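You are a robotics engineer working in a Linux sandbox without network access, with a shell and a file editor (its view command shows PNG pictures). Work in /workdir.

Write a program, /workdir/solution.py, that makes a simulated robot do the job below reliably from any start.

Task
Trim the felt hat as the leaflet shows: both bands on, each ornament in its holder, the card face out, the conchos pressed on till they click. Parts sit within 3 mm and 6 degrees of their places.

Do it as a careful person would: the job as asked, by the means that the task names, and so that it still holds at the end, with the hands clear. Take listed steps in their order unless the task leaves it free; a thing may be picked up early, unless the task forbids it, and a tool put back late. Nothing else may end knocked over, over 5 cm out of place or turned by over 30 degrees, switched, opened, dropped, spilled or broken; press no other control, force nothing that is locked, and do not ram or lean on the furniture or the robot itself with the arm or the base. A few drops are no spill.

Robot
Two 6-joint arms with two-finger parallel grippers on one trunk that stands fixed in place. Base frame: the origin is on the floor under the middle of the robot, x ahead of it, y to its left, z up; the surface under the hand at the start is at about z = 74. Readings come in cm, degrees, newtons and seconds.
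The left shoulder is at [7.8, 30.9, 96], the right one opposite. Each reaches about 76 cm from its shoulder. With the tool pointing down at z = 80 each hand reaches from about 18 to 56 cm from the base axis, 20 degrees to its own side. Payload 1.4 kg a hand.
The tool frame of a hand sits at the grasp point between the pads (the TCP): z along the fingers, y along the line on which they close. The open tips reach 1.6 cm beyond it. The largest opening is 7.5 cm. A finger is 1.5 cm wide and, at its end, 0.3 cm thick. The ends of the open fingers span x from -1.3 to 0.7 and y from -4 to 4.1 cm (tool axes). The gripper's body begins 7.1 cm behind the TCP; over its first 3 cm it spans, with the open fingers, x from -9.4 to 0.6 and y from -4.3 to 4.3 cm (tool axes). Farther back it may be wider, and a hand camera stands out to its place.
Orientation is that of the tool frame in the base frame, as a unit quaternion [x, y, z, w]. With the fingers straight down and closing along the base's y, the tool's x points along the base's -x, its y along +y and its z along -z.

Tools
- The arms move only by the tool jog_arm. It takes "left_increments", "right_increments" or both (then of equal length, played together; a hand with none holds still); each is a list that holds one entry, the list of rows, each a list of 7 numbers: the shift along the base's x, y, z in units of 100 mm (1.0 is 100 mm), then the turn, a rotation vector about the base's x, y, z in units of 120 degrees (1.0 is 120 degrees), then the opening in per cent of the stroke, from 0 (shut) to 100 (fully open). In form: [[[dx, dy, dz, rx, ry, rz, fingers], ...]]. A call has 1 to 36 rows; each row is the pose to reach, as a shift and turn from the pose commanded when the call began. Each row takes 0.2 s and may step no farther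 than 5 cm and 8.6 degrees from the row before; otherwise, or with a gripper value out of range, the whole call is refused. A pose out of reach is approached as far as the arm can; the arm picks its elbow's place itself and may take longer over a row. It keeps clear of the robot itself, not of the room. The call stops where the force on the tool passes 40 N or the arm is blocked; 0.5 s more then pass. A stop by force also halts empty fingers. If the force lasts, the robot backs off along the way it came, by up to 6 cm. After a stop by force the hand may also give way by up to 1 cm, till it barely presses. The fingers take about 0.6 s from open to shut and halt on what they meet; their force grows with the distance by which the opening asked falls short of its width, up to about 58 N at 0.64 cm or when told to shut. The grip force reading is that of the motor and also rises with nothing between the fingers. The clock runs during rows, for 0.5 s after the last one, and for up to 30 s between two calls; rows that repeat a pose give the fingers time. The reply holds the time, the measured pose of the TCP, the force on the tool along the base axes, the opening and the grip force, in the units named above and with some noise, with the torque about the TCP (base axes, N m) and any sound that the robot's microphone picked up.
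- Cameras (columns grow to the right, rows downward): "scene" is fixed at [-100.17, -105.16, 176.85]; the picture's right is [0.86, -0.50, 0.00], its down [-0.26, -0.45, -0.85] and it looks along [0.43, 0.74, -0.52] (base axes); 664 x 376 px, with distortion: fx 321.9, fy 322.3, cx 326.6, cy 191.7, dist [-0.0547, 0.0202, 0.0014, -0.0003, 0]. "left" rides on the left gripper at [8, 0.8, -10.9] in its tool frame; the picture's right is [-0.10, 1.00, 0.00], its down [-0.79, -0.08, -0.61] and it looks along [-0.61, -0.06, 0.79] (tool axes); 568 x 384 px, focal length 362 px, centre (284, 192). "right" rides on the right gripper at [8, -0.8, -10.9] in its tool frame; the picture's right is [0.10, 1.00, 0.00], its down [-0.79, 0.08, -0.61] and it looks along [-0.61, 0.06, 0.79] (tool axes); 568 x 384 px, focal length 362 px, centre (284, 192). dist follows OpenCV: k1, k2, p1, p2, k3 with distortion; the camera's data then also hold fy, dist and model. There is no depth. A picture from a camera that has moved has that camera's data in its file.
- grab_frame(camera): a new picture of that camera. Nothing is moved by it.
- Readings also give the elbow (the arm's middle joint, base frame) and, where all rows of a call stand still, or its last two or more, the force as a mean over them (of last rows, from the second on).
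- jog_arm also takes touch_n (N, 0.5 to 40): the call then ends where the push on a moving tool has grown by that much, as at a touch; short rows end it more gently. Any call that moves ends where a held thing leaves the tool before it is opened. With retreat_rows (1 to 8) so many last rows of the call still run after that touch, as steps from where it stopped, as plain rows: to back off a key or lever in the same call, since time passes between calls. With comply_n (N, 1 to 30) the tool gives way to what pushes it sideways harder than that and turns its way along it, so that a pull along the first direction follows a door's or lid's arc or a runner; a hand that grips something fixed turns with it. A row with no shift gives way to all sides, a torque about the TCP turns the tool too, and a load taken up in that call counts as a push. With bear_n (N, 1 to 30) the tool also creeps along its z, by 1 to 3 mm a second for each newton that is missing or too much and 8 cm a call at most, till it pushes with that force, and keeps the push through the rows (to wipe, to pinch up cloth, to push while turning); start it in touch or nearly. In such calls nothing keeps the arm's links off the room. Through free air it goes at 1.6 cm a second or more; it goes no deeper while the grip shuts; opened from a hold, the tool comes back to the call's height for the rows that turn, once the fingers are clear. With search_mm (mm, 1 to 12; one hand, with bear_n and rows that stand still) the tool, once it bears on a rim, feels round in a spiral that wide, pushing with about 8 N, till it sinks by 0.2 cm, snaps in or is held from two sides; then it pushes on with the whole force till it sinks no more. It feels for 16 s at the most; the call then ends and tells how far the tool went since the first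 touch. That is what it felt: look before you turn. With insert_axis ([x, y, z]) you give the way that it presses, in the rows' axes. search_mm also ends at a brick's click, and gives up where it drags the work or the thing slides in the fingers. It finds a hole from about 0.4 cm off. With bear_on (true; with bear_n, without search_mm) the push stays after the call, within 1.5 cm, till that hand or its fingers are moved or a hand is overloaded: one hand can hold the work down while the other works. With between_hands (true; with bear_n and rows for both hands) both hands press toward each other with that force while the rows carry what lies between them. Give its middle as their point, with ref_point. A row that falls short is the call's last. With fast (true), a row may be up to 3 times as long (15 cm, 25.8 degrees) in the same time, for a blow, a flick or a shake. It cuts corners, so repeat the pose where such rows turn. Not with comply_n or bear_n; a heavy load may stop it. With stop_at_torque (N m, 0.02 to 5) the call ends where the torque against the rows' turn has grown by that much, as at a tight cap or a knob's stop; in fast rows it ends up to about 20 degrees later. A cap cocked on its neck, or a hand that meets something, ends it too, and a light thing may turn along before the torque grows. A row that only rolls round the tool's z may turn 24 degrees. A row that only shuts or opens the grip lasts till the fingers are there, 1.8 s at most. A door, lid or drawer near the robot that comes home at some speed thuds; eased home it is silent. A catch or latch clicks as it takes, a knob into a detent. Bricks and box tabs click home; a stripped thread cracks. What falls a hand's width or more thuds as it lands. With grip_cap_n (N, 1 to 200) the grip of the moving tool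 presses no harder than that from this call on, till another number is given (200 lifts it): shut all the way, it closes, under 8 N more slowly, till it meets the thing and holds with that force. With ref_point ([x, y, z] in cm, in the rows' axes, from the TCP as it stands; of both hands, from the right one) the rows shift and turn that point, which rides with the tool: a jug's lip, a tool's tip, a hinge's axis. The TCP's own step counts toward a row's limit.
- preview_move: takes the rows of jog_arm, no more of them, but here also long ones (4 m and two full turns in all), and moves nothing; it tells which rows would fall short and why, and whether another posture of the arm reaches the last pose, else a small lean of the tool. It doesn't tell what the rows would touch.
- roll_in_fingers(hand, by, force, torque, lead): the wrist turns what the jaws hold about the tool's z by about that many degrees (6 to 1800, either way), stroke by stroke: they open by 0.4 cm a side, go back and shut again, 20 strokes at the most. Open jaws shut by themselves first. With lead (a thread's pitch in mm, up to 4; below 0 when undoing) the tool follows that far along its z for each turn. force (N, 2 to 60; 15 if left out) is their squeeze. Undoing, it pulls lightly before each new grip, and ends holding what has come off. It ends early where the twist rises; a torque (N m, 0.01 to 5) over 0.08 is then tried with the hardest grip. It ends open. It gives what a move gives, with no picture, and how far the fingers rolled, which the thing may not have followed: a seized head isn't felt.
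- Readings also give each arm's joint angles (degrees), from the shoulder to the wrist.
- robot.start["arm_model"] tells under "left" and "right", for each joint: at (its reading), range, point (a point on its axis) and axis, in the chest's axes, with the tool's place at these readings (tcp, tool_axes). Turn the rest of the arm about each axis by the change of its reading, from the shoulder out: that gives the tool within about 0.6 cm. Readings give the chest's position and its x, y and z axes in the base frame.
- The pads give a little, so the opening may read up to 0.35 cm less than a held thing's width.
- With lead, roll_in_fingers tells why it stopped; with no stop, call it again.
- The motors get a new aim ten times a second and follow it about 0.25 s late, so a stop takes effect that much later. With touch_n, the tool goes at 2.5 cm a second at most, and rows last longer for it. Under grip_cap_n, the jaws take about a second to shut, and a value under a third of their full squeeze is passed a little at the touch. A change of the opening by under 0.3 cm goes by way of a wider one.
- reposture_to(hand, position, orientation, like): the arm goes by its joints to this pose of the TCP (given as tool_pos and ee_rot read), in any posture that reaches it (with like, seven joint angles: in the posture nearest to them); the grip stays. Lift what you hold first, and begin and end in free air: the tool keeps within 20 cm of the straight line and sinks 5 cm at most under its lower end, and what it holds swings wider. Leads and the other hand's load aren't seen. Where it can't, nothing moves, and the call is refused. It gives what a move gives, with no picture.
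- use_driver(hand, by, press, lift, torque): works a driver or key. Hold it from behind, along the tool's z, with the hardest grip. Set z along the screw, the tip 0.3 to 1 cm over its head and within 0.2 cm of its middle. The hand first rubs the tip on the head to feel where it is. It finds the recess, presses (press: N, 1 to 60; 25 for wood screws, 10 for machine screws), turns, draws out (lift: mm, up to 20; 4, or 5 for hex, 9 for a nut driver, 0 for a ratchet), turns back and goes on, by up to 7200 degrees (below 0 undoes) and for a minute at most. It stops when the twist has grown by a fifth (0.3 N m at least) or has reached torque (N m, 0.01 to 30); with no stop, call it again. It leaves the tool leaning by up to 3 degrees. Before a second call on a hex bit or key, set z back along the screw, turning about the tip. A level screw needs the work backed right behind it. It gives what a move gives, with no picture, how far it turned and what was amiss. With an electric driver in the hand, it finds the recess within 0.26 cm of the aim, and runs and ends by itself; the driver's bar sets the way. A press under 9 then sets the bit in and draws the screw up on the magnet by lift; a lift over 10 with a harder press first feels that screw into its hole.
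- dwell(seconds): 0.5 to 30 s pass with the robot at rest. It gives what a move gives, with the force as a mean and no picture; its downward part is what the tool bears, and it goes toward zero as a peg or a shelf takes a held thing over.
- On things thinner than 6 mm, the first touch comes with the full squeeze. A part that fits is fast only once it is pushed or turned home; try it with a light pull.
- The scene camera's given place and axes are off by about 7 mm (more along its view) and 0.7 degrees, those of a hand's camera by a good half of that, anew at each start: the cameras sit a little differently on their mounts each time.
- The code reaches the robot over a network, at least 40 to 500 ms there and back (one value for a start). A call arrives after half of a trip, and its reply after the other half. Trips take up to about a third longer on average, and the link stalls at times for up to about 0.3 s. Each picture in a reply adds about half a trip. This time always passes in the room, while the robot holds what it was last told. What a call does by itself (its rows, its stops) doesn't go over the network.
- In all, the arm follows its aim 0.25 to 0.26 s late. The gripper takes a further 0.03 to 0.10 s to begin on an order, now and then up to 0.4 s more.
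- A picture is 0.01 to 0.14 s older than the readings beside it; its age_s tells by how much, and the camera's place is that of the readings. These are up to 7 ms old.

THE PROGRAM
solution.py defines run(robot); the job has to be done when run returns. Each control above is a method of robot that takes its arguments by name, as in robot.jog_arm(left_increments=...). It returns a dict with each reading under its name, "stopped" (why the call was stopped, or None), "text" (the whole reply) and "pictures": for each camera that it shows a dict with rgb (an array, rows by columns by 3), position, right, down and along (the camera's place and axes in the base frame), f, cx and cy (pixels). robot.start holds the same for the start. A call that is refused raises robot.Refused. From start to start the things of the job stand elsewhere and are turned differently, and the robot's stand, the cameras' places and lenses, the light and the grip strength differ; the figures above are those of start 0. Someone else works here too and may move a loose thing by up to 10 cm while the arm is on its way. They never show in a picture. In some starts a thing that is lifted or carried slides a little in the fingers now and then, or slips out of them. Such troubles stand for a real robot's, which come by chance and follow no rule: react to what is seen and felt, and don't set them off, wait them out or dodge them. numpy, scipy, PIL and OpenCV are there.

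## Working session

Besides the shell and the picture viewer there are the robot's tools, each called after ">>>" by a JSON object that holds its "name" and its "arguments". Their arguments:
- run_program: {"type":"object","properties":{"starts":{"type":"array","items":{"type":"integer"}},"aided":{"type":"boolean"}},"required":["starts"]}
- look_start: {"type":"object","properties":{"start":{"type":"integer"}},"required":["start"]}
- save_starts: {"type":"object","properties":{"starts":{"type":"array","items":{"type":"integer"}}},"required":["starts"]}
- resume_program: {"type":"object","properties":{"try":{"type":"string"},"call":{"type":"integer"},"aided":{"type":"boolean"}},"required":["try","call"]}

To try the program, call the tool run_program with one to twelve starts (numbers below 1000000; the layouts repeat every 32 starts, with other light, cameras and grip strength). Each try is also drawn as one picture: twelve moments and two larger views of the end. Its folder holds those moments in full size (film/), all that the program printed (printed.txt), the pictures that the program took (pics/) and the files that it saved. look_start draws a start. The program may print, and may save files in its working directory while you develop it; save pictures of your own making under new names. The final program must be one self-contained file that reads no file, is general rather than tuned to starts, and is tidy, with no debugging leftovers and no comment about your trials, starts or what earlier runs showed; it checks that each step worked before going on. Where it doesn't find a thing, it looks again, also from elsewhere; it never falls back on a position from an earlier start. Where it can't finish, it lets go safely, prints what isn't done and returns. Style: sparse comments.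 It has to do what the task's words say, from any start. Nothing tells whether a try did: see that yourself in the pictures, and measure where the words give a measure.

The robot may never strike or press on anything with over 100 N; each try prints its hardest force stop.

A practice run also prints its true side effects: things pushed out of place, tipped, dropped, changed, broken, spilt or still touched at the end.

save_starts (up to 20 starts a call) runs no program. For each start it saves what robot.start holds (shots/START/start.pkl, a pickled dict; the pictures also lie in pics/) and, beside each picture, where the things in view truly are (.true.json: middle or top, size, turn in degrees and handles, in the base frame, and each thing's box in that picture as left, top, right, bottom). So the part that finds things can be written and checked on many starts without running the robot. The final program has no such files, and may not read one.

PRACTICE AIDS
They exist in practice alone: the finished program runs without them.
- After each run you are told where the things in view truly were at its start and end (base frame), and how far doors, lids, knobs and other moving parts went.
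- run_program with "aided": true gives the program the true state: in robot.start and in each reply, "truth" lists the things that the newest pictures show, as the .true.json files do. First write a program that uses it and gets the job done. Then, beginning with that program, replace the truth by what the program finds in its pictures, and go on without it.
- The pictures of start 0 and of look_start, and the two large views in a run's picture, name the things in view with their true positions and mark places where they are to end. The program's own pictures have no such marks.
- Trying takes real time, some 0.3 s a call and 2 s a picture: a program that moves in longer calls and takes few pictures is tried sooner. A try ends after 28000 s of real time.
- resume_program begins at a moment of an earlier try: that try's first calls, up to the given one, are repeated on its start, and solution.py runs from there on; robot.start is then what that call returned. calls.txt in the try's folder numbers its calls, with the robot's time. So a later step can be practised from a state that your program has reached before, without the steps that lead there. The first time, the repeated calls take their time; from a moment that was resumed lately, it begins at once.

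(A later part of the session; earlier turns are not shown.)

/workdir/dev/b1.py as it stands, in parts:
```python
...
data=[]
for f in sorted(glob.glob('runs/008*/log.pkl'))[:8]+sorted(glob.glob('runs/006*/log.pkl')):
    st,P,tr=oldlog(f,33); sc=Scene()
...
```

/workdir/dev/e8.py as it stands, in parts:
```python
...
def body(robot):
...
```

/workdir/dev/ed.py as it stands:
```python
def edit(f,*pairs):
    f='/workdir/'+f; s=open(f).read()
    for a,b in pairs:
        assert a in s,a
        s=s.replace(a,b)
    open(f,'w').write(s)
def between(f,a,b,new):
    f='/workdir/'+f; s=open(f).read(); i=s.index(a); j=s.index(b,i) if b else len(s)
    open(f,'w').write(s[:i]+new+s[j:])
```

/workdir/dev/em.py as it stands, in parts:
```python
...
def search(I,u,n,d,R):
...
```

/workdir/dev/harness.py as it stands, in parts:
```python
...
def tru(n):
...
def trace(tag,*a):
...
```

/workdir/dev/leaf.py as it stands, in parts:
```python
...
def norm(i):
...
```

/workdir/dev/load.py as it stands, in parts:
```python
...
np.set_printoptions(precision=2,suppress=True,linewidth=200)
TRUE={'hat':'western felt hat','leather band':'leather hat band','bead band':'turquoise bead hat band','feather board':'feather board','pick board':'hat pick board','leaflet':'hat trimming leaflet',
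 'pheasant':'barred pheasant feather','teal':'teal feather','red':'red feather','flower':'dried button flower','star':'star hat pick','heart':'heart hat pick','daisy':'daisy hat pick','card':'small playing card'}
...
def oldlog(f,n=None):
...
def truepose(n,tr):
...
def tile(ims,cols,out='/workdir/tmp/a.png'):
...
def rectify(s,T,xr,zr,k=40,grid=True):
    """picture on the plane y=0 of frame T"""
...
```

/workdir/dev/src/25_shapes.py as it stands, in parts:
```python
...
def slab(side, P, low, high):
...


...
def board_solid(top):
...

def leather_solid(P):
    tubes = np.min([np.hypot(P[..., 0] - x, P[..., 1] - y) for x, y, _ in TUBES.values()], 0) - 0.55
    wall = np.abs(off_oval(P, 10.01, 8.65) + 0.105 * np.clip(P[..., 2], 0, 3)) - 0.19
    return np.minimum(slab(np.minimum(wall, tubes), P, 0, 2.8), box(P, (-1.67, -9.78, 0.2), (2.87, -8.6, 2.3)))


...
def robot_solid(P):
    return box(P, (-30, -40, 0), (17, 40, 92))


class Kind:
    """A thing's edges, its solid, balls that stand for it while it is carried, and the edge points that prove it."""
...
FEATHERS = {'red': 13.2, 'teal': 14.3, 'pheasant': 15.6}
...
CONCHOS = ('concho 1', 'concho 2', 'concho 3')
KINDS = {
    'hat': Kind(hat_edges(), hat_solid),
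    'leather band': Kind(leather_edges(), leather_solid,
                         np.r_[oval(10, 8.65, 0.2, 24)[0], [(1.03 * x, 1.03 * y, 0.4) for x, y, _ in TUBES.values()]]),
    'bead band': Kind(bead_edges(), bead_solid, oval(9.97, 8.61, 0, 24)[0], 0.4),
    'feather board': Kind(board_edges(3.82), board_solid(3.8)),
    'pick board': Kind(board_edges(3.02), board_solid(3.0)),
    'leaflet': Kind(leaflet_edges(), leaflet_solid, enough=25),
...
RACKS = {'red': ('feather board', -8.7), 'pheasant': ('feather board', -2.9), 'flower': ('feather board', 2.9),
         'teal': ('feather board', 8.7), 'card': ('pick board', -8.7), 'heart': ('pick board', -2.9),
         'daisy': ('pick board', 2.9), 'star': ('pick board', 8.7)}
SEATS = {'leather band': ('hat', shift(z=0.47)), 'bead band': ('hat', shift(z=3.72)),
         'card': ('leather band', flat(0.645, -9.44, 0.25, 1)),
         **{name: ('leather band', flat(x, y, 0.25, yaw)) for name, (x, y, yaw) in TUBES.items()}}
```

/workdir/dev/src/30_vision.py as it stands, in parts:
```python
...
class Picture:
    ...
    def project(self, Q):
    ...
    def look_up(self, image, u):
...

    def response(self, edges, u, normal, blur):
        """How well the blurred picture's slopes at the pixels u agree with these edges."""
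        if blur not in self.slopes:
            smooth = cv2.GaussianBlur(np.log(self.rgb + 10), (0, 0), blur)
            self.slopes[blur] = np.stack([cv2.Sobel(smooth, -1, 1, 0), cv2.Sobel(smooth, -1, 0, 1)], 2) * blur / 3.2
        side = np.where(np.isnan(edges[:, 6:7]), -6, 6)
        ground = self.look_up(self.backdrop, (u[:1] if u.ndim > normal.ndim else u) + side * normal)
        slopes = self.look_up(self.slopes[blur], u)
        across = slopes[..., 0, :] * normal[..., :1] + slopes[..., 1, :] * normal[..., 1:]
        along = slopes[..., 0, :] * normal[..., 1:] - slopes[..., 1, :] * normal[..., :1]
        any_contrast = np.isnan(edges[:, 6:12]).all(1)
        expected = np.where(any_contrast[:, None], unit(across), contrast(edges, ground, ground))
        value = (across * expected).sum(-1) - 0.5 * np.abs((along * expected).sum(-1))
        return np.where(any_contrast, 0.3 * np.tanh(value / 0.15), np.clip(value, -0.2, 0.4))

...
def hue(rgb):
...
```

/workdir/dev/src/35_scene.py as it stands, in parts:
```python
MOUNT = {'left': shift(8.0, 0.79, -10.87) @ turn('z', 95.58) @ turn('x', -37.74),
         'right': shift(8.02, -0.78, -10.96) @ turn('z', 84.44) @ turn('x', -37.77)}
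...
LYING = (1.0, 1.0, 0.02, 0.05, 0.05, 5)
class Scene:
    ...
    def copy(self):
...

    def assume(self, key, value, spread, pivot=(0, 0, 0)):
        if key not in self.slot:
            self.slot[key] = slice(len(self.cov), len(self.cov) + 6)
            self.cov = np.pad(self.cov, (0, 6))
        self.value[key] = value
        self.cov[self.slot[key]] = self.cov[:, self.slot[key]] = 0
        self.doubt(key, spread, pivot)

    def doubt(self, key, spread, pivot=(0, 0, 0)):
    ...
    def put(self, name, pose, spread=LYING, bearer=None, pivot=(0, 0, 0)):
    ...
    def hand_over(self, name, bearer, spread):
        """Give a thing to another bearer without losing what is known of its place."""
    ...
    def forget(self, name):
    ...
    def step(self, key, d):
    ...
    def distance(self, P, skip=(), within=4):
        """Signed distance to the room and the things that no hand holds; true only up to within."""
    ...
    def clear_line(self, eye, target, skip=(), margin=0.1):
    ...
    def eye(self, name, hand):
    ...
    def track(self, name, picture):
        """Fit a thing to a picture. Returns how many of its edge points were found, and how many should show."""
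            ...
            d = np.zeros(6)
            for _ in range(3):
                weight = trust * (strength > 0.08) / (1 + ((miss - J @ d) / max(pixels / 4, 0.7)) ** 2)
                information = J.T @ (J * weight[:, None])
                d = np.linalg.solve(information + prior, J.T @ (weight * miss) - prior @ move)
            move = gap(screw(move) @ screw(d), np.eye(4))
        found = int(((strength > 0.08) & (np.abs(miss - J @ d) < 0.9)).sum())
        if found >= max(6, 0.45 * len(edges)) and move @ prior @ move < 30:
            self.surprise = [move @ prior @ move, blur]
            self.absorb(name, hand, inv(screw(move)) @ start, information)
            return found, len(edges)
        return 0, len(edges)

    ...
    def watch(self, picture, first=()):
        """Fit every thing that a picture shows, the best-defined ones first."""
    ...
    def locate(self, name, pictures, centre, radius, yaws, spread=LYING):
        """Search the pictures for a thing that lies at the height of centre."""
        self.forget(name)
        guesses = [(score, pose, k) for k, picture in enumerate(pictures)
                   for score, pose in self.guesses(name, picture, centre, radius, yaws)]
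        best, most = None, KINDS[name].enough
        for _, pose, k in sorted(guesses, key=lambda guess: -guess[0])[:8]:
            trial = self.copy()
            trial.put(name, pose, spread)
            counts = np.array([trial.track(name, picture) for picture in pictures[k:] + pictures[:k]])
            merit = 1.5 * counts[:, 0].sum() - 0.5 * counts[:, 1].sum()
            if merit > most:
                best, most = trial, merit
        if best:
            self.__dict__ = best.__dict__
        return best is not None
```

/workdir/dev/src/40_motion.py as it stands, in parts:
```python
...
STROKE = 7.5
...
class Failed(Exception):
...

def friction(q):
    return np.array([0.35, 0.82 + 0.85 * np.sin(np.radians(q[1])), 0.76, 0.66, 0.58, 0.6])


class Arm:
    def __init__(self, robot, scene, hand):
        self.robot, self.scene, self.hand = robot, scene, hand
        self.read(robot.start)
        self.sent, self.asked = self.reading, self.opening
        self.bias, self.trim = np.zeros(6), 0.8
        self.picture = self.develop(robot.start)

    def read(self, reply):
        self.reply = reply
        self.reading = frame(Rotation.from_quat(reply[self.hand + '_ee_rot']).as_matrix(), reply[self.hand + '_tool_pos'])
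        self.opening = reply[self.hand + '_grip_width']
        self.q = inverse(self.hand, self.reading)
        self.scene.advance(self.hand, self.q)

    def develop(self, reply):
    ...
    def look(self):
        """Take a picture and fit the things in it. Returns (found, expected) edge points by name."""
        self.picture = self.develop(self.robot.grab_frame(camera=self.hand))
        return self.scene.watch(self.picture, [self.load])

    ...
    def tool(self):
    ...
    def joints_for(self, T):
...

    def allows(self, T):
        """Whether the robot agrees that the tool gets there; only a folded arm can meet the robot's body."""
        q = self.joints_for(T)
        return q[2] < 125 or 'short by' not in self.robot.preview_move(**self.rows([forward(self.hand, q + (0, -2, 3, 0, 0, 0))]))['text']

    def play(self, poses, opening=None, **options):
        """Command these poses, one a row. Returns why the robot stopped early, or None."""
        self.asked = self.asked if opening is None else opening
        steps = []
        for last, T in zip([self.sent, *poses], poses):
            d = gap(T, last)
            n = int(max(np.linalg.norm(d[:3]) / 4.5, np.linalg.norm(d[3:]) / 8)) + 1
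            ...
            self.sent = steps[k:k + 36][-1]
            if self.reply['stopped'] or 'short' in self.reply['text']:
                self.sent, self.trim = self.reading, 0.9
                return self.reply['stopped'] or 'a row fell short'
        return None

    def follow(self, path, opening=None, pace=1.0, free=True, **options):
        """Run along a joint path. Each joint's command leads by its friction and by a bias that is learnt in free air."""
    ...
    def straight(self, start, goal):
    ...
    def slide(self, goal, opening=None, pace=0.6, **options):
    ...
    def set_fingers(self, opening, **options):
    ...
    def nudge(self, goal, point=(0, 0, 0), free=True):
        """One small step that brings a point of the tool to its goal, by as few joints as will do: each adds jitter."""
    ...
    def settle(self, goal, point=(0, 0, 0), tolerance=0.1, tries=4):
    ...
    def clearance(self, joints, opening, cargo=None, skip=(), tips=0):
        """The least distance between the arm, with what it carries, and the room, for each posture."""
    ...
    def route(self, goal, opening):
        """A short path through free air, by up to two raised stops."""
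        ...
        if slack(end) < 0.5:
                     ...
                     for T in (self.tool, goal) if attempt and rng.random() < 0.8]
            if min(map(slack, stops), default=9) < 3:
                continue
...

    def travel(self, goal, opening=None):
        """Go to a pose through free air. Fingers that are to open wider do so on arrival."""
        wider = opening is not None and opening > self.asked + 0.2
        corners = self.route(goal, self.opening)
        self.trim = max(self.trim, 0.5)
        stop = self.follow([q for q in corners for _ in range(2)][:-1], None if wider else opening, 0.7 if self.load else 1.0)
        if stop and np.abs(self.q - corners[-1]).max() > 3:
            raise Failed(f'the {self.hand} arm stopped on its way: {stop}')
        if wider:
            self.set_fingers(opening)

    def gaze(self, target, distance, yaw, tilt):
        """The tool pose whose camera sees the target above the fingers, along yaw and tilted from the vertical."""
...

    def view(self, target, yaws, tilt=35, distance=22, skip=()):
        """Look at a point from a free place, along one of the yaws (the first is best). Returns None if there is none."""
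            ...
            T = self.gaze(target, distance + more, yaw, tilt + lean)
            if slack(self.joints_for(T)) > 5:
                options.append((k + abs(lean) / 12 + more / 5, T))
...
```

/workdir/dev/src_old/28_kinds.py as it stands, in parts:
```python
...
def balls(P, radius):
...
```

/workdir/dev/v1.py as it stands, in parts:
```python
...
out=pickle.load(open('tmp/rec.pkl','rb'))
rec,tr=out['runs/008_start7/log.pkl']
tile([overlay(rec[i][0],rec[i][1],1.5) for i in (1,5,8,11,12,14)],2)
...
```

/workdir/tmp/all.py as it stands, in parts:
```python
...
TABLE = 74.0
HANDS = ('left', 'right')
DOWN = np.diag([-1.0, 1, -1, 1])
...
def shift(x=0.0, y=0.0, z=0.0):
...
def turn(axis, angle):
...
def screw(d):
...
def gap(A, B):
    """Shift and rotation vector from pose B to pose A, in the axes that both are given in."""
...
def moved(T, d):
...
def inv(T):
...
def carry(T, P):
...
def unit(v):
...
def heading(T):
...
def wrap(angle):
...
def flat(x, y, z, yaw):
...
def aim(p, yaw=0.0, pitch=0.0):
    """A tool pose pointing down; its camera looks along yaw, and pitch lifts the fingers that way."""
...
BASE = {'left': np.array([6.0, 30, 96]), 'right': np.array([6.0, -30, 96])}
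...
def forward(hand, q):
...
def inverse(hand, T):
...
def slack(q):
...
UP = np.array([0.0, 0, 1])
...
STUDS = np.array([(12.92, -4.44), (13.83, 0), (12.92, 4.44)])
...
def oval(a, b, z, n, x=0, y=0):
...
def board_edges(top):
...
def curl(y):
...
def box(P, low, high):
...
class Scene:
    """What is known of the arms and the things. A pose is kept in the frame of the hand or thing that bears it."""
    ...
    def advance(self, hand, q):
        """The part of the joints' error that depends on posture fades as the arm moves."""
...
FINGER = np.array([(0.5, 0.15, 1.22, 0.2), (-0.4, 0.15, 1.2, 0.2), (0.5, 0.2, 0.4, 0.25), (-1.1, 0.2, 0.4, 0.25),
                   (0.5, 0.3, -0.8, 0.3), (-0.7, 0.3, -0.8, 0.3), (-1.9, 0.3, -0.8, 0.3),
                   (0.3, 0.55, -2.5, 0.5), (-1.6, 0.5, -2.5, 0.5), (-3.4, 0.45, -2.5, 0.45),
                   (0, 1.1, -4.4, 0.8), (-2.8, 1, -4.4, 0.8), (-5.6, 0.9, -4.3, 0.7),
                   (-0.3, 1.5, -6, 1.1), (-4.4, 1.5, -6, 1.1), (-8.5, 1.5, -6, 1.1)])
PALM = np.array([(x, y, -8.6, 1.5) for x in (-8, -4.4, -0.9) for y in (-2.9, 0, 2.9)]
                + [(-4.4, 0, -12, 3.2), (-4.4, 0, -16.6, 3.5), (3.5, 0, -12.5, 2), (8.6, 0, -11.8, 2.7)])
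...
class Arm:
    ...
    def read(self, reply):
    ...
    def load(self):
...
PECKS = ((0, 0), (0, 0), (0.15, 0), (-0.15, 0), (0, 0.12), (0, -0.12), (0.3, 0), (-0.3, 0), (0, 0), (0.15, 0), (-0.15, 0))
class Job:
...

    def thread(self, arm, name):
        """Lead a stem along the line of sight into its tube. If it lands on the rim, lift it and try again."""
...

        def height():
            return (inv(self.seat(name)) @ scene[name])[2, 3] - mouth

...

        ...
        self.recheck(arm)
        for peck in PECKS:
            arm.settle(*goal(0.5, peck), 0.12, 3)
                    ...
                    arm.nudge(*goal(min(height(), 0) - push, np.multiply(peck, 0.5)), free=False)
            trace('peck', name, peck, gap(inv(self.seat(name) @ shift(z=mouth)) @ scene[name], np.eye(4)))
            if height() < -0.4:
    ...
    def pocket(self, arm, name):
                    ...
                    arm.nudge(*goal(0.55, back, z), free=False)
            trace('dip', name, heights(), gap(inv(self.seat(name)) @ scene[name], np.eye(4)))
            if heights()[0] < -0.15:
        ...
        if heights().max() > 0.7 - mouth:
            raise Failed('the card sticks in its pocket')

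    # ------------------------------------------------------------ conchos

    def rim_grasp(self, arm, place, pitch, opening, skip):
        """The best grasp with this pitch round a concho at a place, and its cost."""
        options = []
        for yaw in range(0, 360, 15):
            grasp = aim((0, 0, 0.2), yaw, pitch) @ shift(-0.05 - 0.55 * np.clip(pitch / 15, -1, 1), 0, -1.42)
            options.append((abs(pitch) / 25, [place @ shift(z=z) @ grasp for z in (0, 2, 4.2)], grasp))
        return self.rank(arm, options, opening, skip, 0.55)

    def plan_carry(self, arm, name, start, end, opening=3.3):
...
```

```bash
cd /workdir; export OMP_NUM_THREADS=1; cat > dev/g2.py <<'E'
exec(open('/workdir/dev/load.py').read())
import re
from scipy.optimize import least_squares
L=pickle.load(open('runs/024_start7/log.pkl','rb')); G=L['marks']['guard']; D=[];free=[]
for T,t in G:
    m=re.search(r"row 3 \(row 3: the arm would meet the robot's body; short by ([\d.]+) cm",t)
    if m:
        B=shift(float(m[1]))@T; q=inverse('left',B)
        if q is not None and q[2]<135: D.append(B)
    elif 'every' in t: free.append(T)
print(len(D),[ (T[1:3,3].round(0).tolist(),round(wrap(heading(T)+180))) for T in free])
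D=np.array(D)
def res(x,Ts=D):
    X0,Y0,Z0,Z1=x[:4]; S=x[4:].reshape(-1,4); S=np.r_[S,S*(1,-1,1,1)]
    P=np.einsum('nij,kj->nki',Ts[:,:3,:3],S[:,:3])+Ts[:,None,:3,3]
    return (box(P,(-30,-Y0,Z0),(X0,Y0,Z1))-S[:,3]).min(1)
best=None; rng=np.random.default_rng(0)
for k in range(40):
    x0=np.r_[14,38,84,90, 0,3,-1,2, -4,3,-6,3, -8,3,-8,3, 8,0,-11,3, -4.4,0,-14,5]+rng.normal(0,.7,24)*(k>0); x0[0]=14
    r=least_squares(lambda x:np.r_[res(x),.02*(x-x0),3*(x[0]-14)],x0,loss='soft_l1',f_scale=.3)
    if best is None or r.cost<best.cost: best=r
print(best.x[:4],'\n',best.x[4:].reshape(-1,4),np.percentile(res(best.x),[0,5,25,50,75,95,100]))
f=FINGER+(0,3.75,0,0); balls=np.vstack([f,f*(1,-1,1,1),PALM])
P=np.einsum('nij,kj->nki',D[:,:3,:3],balls[:,:3])+D[:,None,:3,3]
for Z in (90,92,94,96):
    d=(box(P,(-30,-38,0),(14,38,Z))-balls[:,3]); print(Z,np.percentile(d.min(1),[0,5,25,50,75,95,100]))
E
timeout 500 python3 dev/g2.py
```

```text
22 [([-10.0, 88.0], -49), ([1.0, 91.0], -65), ([4.0, 88.0], -11), ([48.0, 82.0], 128), ([-5.0, 90.0], -115), ([46.0, 91.0], 48), ([17.0, 88.0], -105), ([47.0, 88.0], 138), ([47.0, 91.0], -33), ([12.0, 88.0], -110), ([15.0, 90.0], 38), ([45.0, 90.0], 18), ([13.0, 89.0], -134), ([8.0, 88.0], -143)]
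[14.   38.   83.69 85.32] 
 [[ -0.96   3.13   1.39   3.96]
 [ -1.72   3.79  -5.39   5.48]
 [ -6.28   5.49  -8.29   4.81]
 [ 10.07   3.21 -12.89   1.92]
 [ -4.4    0.   -14.     5.  ]] [-1.27 -0.15 -0.05 -0.    0.02  0.34  1.47]
90 [-3.73 -3.35 -0.18  1.11  2.29  2.7   2.74]
92 [-5.38 -4.33 -1.35  0.76  2.29  2.7   2.74]
94 [-7.05 -6.26 -2.16  0.76  2.29  2.7   2.74]
96 [-8.35 -6.97 -2.62  0.76  2.29  2.7   2.74]
```

View /workdir/tmp/a.png

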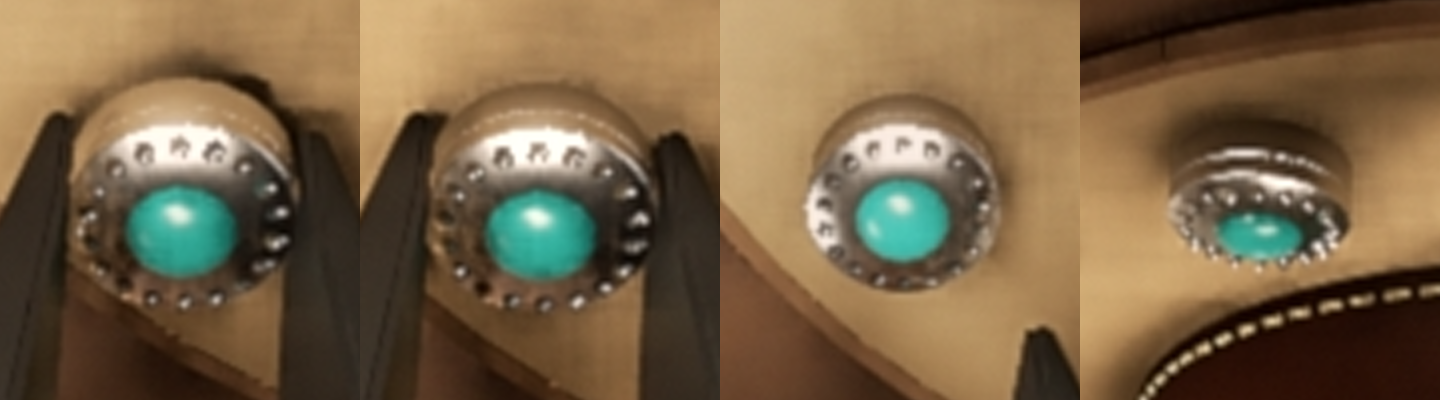

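```bash
cd /workdir; export OMP_NUM_THREADS=1; cat > dev/g2.py <<'E'
exec(open('/workdir/dev/load.py').read())
import re
L=pickle.load(open('runs/024_start7/log.pkl','rb')); G=L['marks']['guard']; D=[]
f=FINGER+(0,3.75,0,0); balls=np.vstack([f,f*(1,-1,1,1),PALM]); rows=[]
for T,t in G:
    m=re.search(r"row (\d) \(row \d: the arm would meet the robot's body; short by ([\d.]+) cm and ([\d.]+)",t)
    if m and m[1]=='3':
        B=shift(float(m[2]))@T; q=inverse('left',B)
        if q is not None:
            P=carry(B,balls[:,:3]); d=box(P,(-30,-38,0),(14,38,85))-balls[:,3]; k=d.argmin()
            rows.append(np.r_[B[:3,3],q,d[k],balls[k,:3],float(m[3])])
rows=np.array(rows); np.set_printoptions(precision=1)
print(len(rows)); print(rows[np.argsort(rows[:,5])][::2,:13].round(1))
E
timeout 500 python3 dev/g2.py
```

```text
124
[[ 29.3  -6.9  79.5 -72.6  46.7  91.   42.2  25.7 -90.3   2.5  -8.   -2.9  -8.6]
 [ 11.6  -7.2  88.8 -87.6  20.3 102.   49.   27.8  71.8   2.3   0.5   3.9   1.2]
 [ 12.9  -0.8  91.5 -84.4  10.5 107.6  61.6  27.8  89.5   5.    0.5   3.9   1.2]
 [ 20.3   0.1  80.  -64.2  23.1 119.5  27.4  10.1  44.8   1.6   8.6   0.  -11.8]
 [ 28.1   6.   77.7 -48.   25.6 122.4  24.7  14.6  63.1   0.7   8.6   0.  -11.8]
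 [ 21.5   9.6  81.4 -53.4  16.3 126.1  35.5  -0.2  -4.3   2.6   0.   -4.8  -4.4]
 [ 29.8  -0.8  76.6 -56.1  28.8 126.5  -5.1  15.2  24.6   1.    8.6   0.  -11.8]
 [ 27.7  15.9  81.7 -54.3  20.2 128.7  39.3  19.6 -66.9   2.7  -8.5  -5.2  -6. ]
 [ 23.1   5.1  75.4 -55.9  26.2 129.4  12.4  -4.3 -19.5   2.7  -0.3  -5.2  -6. ]
 [ 31.1   9.6  78.1 -44.7  20.7 130.7  13.5  22.9  55.3   1.7   8.6   0.  -11.8]
 [ 25.3   9.8  78.2 -46.9  17.9 132.6  24.4 -12.8 -68.1   2.7  -8.5  -5.2  -6. ]
 [ 23.4  12.5  82.1 -51.7   7.2 135.1  36.5  -5.1 -77.2   2.4  -5.6  -4.6  -4.3]
 [ 20.5  22.9  89.3 -26.5 -13.1 136.   55.5  -0.1  -2.3   5.    0.5  -3.9   1.2]
 [ 25.4  12.6  76.8 -39.3  18.2 137.   23.2  10.8  81.5   1.2   8.6   0.  -11.8]
 [ 11.5  44.9  90.   72.2 -18.8 137.8  55.4   1.4  14.1   7.3   0.5  -3.9   1.2]
 [ 27.5  50.2  76.2  43.   19.1 139.8   0.3   1.2   3.2   3.4   8.6   0.  -11.8]
 [ 17.6  25.1  91.8  -3.2 -27.7 140.1  68.8  -1.8  58.1   5.4   0.5   3.9   1.2]
 [ 21.   41.6  86.1  61.2  -3.5 140.4  48.8 -12.6  65.4   3.6  -1.1   4.    0.4]
 [ 20.8   9.   84.5 -53.9  -4.7 141.6  21.7  -4.1 -10.4   2.5   0.3  -4.3  -2.5]
 [ 22.9  44.6  83.7  58.   -0.8 142.3  38.8  -7.6  88.4   5.5  -2.8   4.8  -4.4]
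 [ 21.1  13.6  82.3 -37.3   0.6 142.3  37.1   1.8  91.7   2.7   0.    4.8  -4.4]
 [ 14.1  40.4  90.5  55.2 -30.5 142.9  59.1   4.1  25.7   4.8   0.5   3.9   1.2]
 [ 22.9  10.6  79.2 -48.8   8.5 143.   11.5  -2.   -6.5   1.    8.6   0.  -11.8]
 [ 23.4  35.   79.8  40.2  13.5 143.1  34.1 -14.1  52.1   2.9  -0.3   5.2  -6. ]
 [ 18.5  41.   84.9  30.7 -10.1 144.7  44.7  -0.7 -47.5   2.6   0.5  -4.   -0.8]
 [ 14.1  16.9  88.  -59.8 -23.2 145.1  48.5  -2.8 -16.2   1.5   0.5  -3.9   1.2]
 [ 21.   40.4  85.2  36.9 -13.4 145.2  46.7  12.5  82.9   3.1  -1.1   4.    0.4]
 [ 20.3  22.4  84.7 -23.7 -10.5 145.4  41.7   1.4  21.9   5.3   0.5  -4.   -0.8]
 [ 14.7  38.3  90.1  39.8 -35.4 145.8  61.4  -7.5 -42.2   3.6   0.5  -3.9   1.2]
 [ 22.2  12.5  80.6 -35.8   2.7 146.5  21.8 -30.1 -72.5   3.   -5.6  -4.6  -4.3]
 [ 11.7  18.   88.6 -76.7 -29.3 146.9  64.8  24.1  95.8   2.1   0.5   3.9   1.2]
 [ 16.3  30.6  90.9   3.3 -44.4 147.1  64.5  -6.9 -28.1   4.4   0.5  -3.9   1.2]
 [ 20.3  29.5  86.5  -5.4 -20.6 147.4  47.4  -2.1 -19.9   4.1   0.5  -4.    0.4]
 [ 16.8  37.4  88.   23.5 -28.8 148.1  58.4  -5.4 -67.1   1.5   0.5  -3.9   1.2]
 [ 20.5  34.2  87.1  16.7 -25.5 148.2  52.3  13.5  69.4   2.5   0.5   3.9   1.2]
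 [ 25.8  33.   85.    8.4 -15.6 148.4  29.7   2.    6.2   5.9   8.6   0.  -11.8]
 [ 20.9  17.8  80.  -30.6   1.  148.7  28.6   4.   67.5   2.6  -0.3   5.2  -6. ]
 [ 22.8  44.4  76.5  39.8  10.7 149.1  12.7  14.3  62.    4.5  -0.3   5.2  -6. ]
 [ 14.7  43.8  80.4  58.4  -0.9 149.5  28.3   0.1   2.3   4.    8.6   0.  -11.8]
 [ 23.2  32.   81.3   8.3  -5.3 150.3  27.8   1.6  12.2   4.2   8.6   0.  -11.8]
 [ 24.5  34.3  77.8  29.5   8.  150.7  22.6  -4.1  71.7   3.3  -4.4   5.2  -6. ]
 [ 18.3  24.5  88.1 -23.  -36.  150.9  50.8  -7.8 -27.9   1.9   0.5  -3.9   1.2]
 [ 20.8  32.2  81.8  15.6  -7.3 151.   34.6   1.   28.4   2.7   0.    4.8  -4.4]
 [ 21.5  44.2  83.   31.6 -11.1 151.4  26.7  26.5  62.6   4.1  -0.3   5.2  -6. ]
 [ 21.   25.8  83.8  -3.9 -15.8 151.6  43.1   3.4  70.9   2.6   0.3   4.3  -2.5]
 [ 21.   32.5  86.1   9.4 -27.2 151.9  41.7  -5.9 -23.2   5.3   0.5  -4.   -0.8]
 [ 18.5  20.1  90.1 -29.2 -45.3 152.   46.6 -15.9 -28.6   3.8   0.5  -3.9   1.2]
 [ 21.2  36.7  82.5  17.2 -12.3 152.1  37.7  -7.9 -72.6   2.6   0.   -4.8  -4.4]
 [ 14.7  43.   81.1  54.2  -8.4 153.5  28.2  -1.7 -14.2   2.8   0.   -4.8  -4.4]
 [ 21.9  25.4  80.5 -19.3  -7.  154.   25.5  -4.4 -30.4   2.7  -0.3  -5.2  -6. ]
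 [ 23.7  24.7  75.4  -9.6  10.8 154.4  12.1   6.   66.1   1.7   8.6   0.  -11.8]
 [ 24.9  24.8  85.2 -13.4 -25.7 155.5  24.9  -5.  -10.4   4.3   8.6   0.  -11.8]
 [ 18.3  43.5  79.6  47.7  -5.6 155.8  16.1   1.6   6.5   1.3   8.6   0.  -11.8]
 [ 22.5  31.3  78.7  10.8  -2.7 156.   22.5   6.2  55.6   2.4  -0.3   5.2  -6. ]
 [ 22.4  29.2  80.1  -6.   -8.6 156.2  25.2  -8.2 -48.6   2.7  -0.3  -5.2  -6. ]
 [ 21.6  41.5  83.9  23.3 -21.6 156.9  26.1  26.8  53.3   3.3   0.    4.8  -4.4]
 [ 22.1  11.3  82.3 -52.7 -11.1 157.    2.3   8.8  13.9  -0.1   8.6   0.  -11.8]
 [ 22.2  34.5  83.2  -4.8 -21.1 158.3  34.7  34.1  75.9   2.5   8.6   0.  -11.8]
 [ 23.1  28.9  76.3   1.4   3.3 159.1  15.7 -19.9 -84.2   2.6  -0.3  -5.2  -6. ]
 [ 22.   22.   81.7 -25.5 -19.7 160.4  18.2  -3.   -7.7   1.9   8.6   0.  -11.8]
 [ 28.2  33.1  78.3  -2.6  -0.9 160.8  -2.8  24.6  44.5   2.2   8.6   0.  -11.8]
 [ 24.7  35.3  84.6  21.4 -33.4 162.7  18.8 -10.9 -16.8   2.    8.6   0.  -11.8]]
```

```bash
cd /workdir; export OMP_NUM_THREADS=1; cat > dev/l1.py <<'E'
exec(open('/workdir/dev/load.py').read())
out=[]
for f in sorted(glob.glob('runs/008*/log.pkl')):
    st,P,tr=oldlog(f,33); sc=Scene()
    if TRUE['leaflet'] not in tr: continue
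    T=truepose('leaflet',tr)@shift(0,-9.6,0)@turn('x',-20); best=None
    for p in P:
        sc.advance(p.hand,p.q); s=dict(pic=p,sc=sc,hand=p.hand,data=dict(rgb=np.clip(p.rgb,0,255).astype(np.uint8)))
        I=rectify(s,T,(-23,23),(-2,26),9,False); score=(I.min(2)>150).sum()
        if best is None or score>best[0]: best=score,I
    out.append(best[1]); cv2.putText(out[-1],f[9:16],(3,14),0,.5,(0,255,0),2)
st,P,tr=oldlog('runs/008_start7/log.pkl',33); p=[p for p in P if p.hand=='right'][1]; sc=Scene(); sc.advance(p.hand,p.q)
out=out[:7]+[rectify(dict(pic=p,sc=sc,hand=p.hand,data=dict(rgb=np.clip(p.rgb,0,255).astype(np.uint8))),truepose('bead band',tr)@turn('x',-90),(-23,23),(-14,14),9,False)]
tile(out,4)
E
timeout 300 python3 dev/l1.py
```

```text
(no output)
```

View /workdir/tmp/a.png

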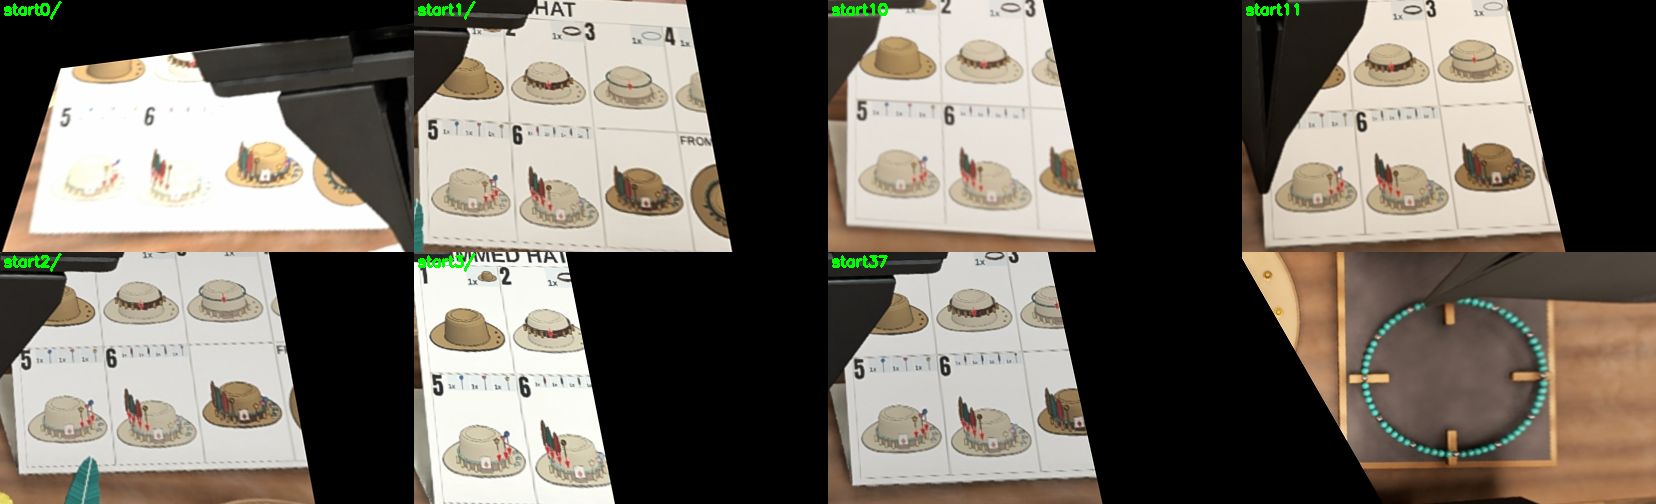

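```bash
cd /workdir; export OMP_NUM_THREADS=1; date; cp -r dev/src dev/src_ctx5; python3 - <<'E'
exec(open('dev/ed.py').read())
edit('dev/src/25_shapes.py',("""    return box(P, (-30, -40, 0), (17, 40, 92))""","""    \"\"\"The platform and the shoulders, with the margin that the robot keeps from them.\"\"\"
    shoulders = slab(np.hypot(P[..., 0] - 6, np.abs(P[..., 1]) - 30) - 6, P, 0, 103)
    return np.minimum(box(P, (-30, -38, 0), (14, 38, 85)), shoulders) - 2.7"""),
("""def leather_solid""","""def pick_board_solid(P):
    Q = np.abs(P - (0, -4.5, 0))
    blocks = np.minimum(box(Q, (7.6, -1, 0), (11.7, 0.55, 1.7)), box(Q, (-1, 6.2, 0), (0.55, 10.3, 1.7)))
    return np.minimum(board_solid(3.0)(P), blocks)


def leather_solid"""),("Kind(board_edges(3.02), board_solid(3.0))","Kind(board_edges(3.02), pick_board_solid)"))
edit('dev/src/35_scene.py',("""        self.forget(name)
        guesses""","""        guesses"""),("            self.surprise = [move @ prior @ move, blur]\n",""))
between('dev/src/40_motion.py','    def allows(','    def play(','''    def allows(self, T):
        """Whether the robot agrees that the tool gets there; it is asked only near its body."""
        q = self.joints_for(T)
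        if q[2] < 125 and (T[0, 3] > 31 or T[2, 3] > 93):
            return True
        raised = np.array([q[0], 0, 100, 80, 0, q[5]])
        poses = [forward(self.hand, joints) for joints in ((self.q + raised) / 2, raised, q + (0, -1, 2.5, -1.5, 0, 0))]
        return "robot's body" not in self.robot.preview_move(**self.rows(poses))['text']

''')
edit('dev/src/40_motion.py',("""        self.read(robot.start)
        self.sent""","""        self.heard, self.grip = '', 0
        self.read(robot.start)
        self.sent"""),
("""        self.reply = reply
""","""        self.reply = reply
        self.heard += str(reply.get('heard', ''))
"""),
("""        self.picture = self.develop(self.robot.grab_frame(camera=self.hand))
        return self.scene.watch(self.picture, [self.load])""","""        reply = self.robot.grab_frame(camera=self.hand)
        self.heard += str(reply.get('heard', ''))
        self.picture = self.develop(reply)
        self.seen = self.scene.watch(self.picture, [self.load])
        return self.seen"""),
("""            if self.reply['stopped'] or 'short' in self.reply['text']:
                self.sent, self.trim = self.reading, 0.9
                return self.reply['stopped'] or 'a row fell short'
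        return None
""","""            stop = self.reply['stopped'] or ('short' in self.reply['text'] and 'a row fell short')
            if stop:
                self.sent, self.trim = self.reading, 0.9
            if self.load and self.asked == 0 and (self.opening < 0.5 * self.grip - 0.04 or 'left the' in str(stop)):
                name = self.load
                self.scene.hand_over(name, None, np.zeros(6))
                raise Dropped(f'the {name} slipped out of the fingers')
            if stop:
                return stop
        return None
"""),
("""def friction(q):""","""class Dropped(Failed):
    pass


def friction(q):"""),
("if min(map(slack, stops), default=9) < 3:","if any(slack(q) < 3 or q[2] > 130 for q in stops):"),
("""        wider = opening is not None and opening > self.asked + 0.2
        corners = self.route(goal, self.opening)
""","""        if opening is not None and opening < self.asked - 0.2:
            self.set_fingers(opening)
        corners = self.route(goal, self.opening)
"""),
("None if wider else opening, 0.7 if self.load else 1.0)","pace=0.7 if self.load else 1.0)"),
("        if wider:\n","        if opening is not None and opening > self.asked + 0.2:\n"),
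("def view(self, target, yaws, tilt=35, distance=22, skip=()):","def view(self, target, yaws, tilt=35, distance=22, skip=(), floor=TABLE):"),
("if slack(self.joints_for(T)) > 5:","if slack(self.joints_for(T)) > 5 and T[2, 3] > floor:"),
("""    def gaze(self""","""    def bearing(self, point):
        return np.degrees(np.arctan2(*(point - BASE[self.hand])[1::-1]))

    def gaze(self"""))
E
git diff --no-index --stat dev/src_ctx5 dev/src | tail -1
cat > dev/src/50_job.py <<'E'


# ---------------------------------------------------------------- the job

REST = {'left': aim((25, 44, 101)), 'right': aim((25, -44, 101))}
SURVEY = {'left': ((27, 30, 100, 0, -5), (30, 36, 98, -50, 0), (27, 22, 100, 55, 0), (36, 36, 98, -100, 0),
                   (34, 16, 98, -60, 0), (32, 10, 101, -20, 8)),
          'right': ((27, -36, 100, 0, -5), (32, -26, 98, -70, 0), (30, -52, 98, 40, 0), (36, -32, 98, 90, 0),
                    (27, -16, 101, 10, 0), (36, -22, 101, 25, 10))}
SIDES = {'feather board': 'left', 'leather band': 'left', 'pick board': 'right', 'bead band': 'right', 'hat': 'right'}
FRONT = -90
ANY_YAW = np.arange(-180, 180, 10)
LOOSE = (1.0, 1.0, 0.3, 1.5, 1.5, 5)


def tip_grasp(point, yaw, pitch):
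    """The tool pose that has the fingertips' lowest part at this point."""
    return aim(point, yaw, pitch) @ shift(-0.05 - 0.55 * np.clip(pitch / 15, -1, 1), 0, -1.42)


def tilt_of(T):
    return np.degrees(np.arccos(min(T[2, 2], 1)))


class Job:
    def __init__(self, robot):
        self.robot, self.scene = robot, Scene()
        self.arms = {hand: Arm(robot, self.scene, hand) for hand in HANDS}
        self.done, self.troubles = [], {}

    def use(self, hand):
        """An arm to work with; the other one goes out of its way."""
        for other, arm in self.arms.items():
            if other != hand and np.linalg.norm(gap(arm.tool, REST[other])[:3]) > 6:
                arm.travel(REST[other])
        return self.arms[hand]

    def holder(self, name):
        return self.arms.get(self.scene.bearer.get(name))

    def seat(self, name):
        bearer, pose = SEATS[name]
        return self.scene[bearer] @ pose

    def misfit(self, name):
        return gap(inv(self.seat(name)) @ self.scene[name], np.eye(4))

    def rank(self, arm, options, opening, skip=(), tips=0):
        """Of the options (cost, tool poses, result), the cheapest that is within reach and free: (cost, result) or None."""
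        ranked = []
        for cost, poses, result in options:
            joints = [arm.joints_for(T) for T in poses]
            spare = min(map(slack, joints))
            if spare > 2:
                room = arm.clearance(joints, opening, None, skip, tips).min()
                if room > -0.15:
                    folds = [q[2] for q in joints]
                    strain = max(0, 12 - spare) / 6 + max(0, max(folds) - 125) / 10 + max(0, 45 - min(folds)) / 20
                    ranked.append((cost + strain + 6 * max(0, 0.6 - room), poses, result))
        for cost, poses, result in sorted(ranked, key=lambda option: option[0])[:12]:
            if all(map(arm.allows, poses)):
                return cost, result

    def take(self, arm, name, grasp, above, opening, width):
        """Come down on a thing, by sight, and shut the fingers on it. Returns how far the grasp is off."""
        scene = self.scene

        def place(height):
            return scene[name] @ shift(z=height) @ grasp

        def look():
            seen = arm.look()
            trace('take', name, seen)
            return seen[name][0] or seen.get(scene.bearer[name], (0,))[0] or not seen[name][1]

        arm.travel(place(above + 2), opening)
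        if not look():
            raise Failed(f'the {name} is not where it was')
        arm.slide(place(above))
        arm.settle(place(above), tolerance=0.2, tries=2)
        if not look():
            raise Failed(f'the {name} is not where it was')
        arm.slide(place(0.25))
        arm.settle(place(0), tries=2)
        look()
        arm.settle(place(0), tries=3)
        off = gap(inv(arm.tool) @ place(0), np.eye(4))
        arm.set_fingers(0, grip_cap_n=30)
        arm.set_fingers(0, grip_cap_n=200)
        arm.grip = arm.opening
        trace('grip', name, arm.grip, off)
        if abs(arm.grip - width) > 0.1 + 0.15 * width:
            arm.set_fingers(opening)
            arm.slide(place(above))
            raise Failed(f'the fingers missed the {name}')
        return off

    def recheck(self, arm):
        """Look at the held thing and the hat again, allowing for what a touch or a slip may have moved."""
        scene, name = self.scene, arm.load
        pivot = inv(scene.value[name])[:3, 3]
        scene.doubt(name, (0.02, 0.01, 0.02, 0.1, 0.2, 0.1), pivot)
        scene.doubt('hat', (0.02, 0.02, 0, 0, 0, 0.05))
        marks = ['hat'] + ['leather band'] * ('leather band' in self.done)
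        for mark in marks[1:]:
            scene.doubt(mark, (0.01, 0.01, 0, 0, 0, 0.15))
        seen = arm.look()
        if not any(seen[mark][0] for mark in marks):
            scene.doubt('hat', (0.4, 0.4, 0, 0, 0, 1.5))
            seen.update({mark: scene.track(mark, arm.picture) for mark in marks})
            if not any(seen[mark][0] for mark in marks) and sum(seen[mark][1] for mark in marks) > 12:
                raise Failed('the hat is not where it was')
        if seen[name][1] and not seen[name][0]:
            trial = scene.copy()
            trial.doubt(name, (0.25, 0.1, 0.25, 2, 5, 2), pivot)
            if trial.track(name, arm.picture)[0]:
                scene.adopt(trial)
        trace('look', name, seen)

    # ------------------------------------------------------------ finding things

    def glance(self, arm, x, y, z, yaw, pitch):
        arm.travel(aim((x, y, z), yaw, pitch), STROKE)
        arm.look()
        self.scene.track('fingers', arm.picture)
        return arm.picture

    def find(self, name, centre, radius, yaws, pictures=(), spread=LYING):
        """Locate a thing in these pictures or, failing that, in new ones from other sides."""
        pictures, turns = list(pictures), [0, 45, -45, 80, -80]
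        while len(pictures) < 2 or not self.scene.locate(name, pictures[-5:], centre, radius, yaws, spread):
            if not turns:
                raise Failed(f'the {name} is not to be found')
            arm = self.use('left' if centre[1] > 3 else 'right')
            arm = next((other for other in self.arms.values() if other.load), arm)
            yaw = arm.bearing(centre) + turns.pop(0)
            if self.use(arm.hand).view(centre, (yaw, yaw - 15, yaw + 15), 32, 36, list(KINDS), 94) is not None:
                pictures.append(arm.picture)
        trace('found', name, self.scene[name][:3, 3], heading(self.scene[name]))

    def find_again(self, name):
        x, y, z = self.scene[name][:3, 3]
        if name in ('leather band', 'bead band'):
            self.find(name, np.array([x, y, TABLE + (0.7 if name == 'leather band' else 1.5)]), 14, ANY_YAW, spread=(1, 1, 0.6, 2, 2, 5))
        else:
            yaws = ANY_YAW if name == 'hat' else heading(self.scene[name]) + np.arange(-48, 49, 6)
            self.find(name, np.array([x, y, TABLE]), 14, yaws)

    def survey(self):
        scene, pictures = self.scene, {}
        for hand, side, board, band, z in (('left', 1, 'feather board', 'leather band', 0.8), ('right', -1, 'pick board', 'bead band', 2)):
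            arm = self.use(hand)
            pictures[hand] = [self.glance(arm, *view) for view in SURVEY[hand][:4]]
            self.find(board, np.array([36, 31 * side - 9, TABLE]), 18, FRONT + np.arange(-36, 37, 6), pictures[hand])
            for name, (rack, x) in RACKS.items():
                if rack == board:
                    scene.put(name, shift(x, 11.78, 0.8), (0.06, 0.06, 0.02, 2.5, 2.5, 4), board)
            self.find(band, carry(scene[board], (0, -4, z)), 16, ANY_YAW, pictures[hand], LOOSE)
            pictures[hand] += [self.glance(arm, *view) for view in SURVEY[hand][4:]]
        between = (scene['feather board'] + scene['pick board'])[:3, 3] / 2
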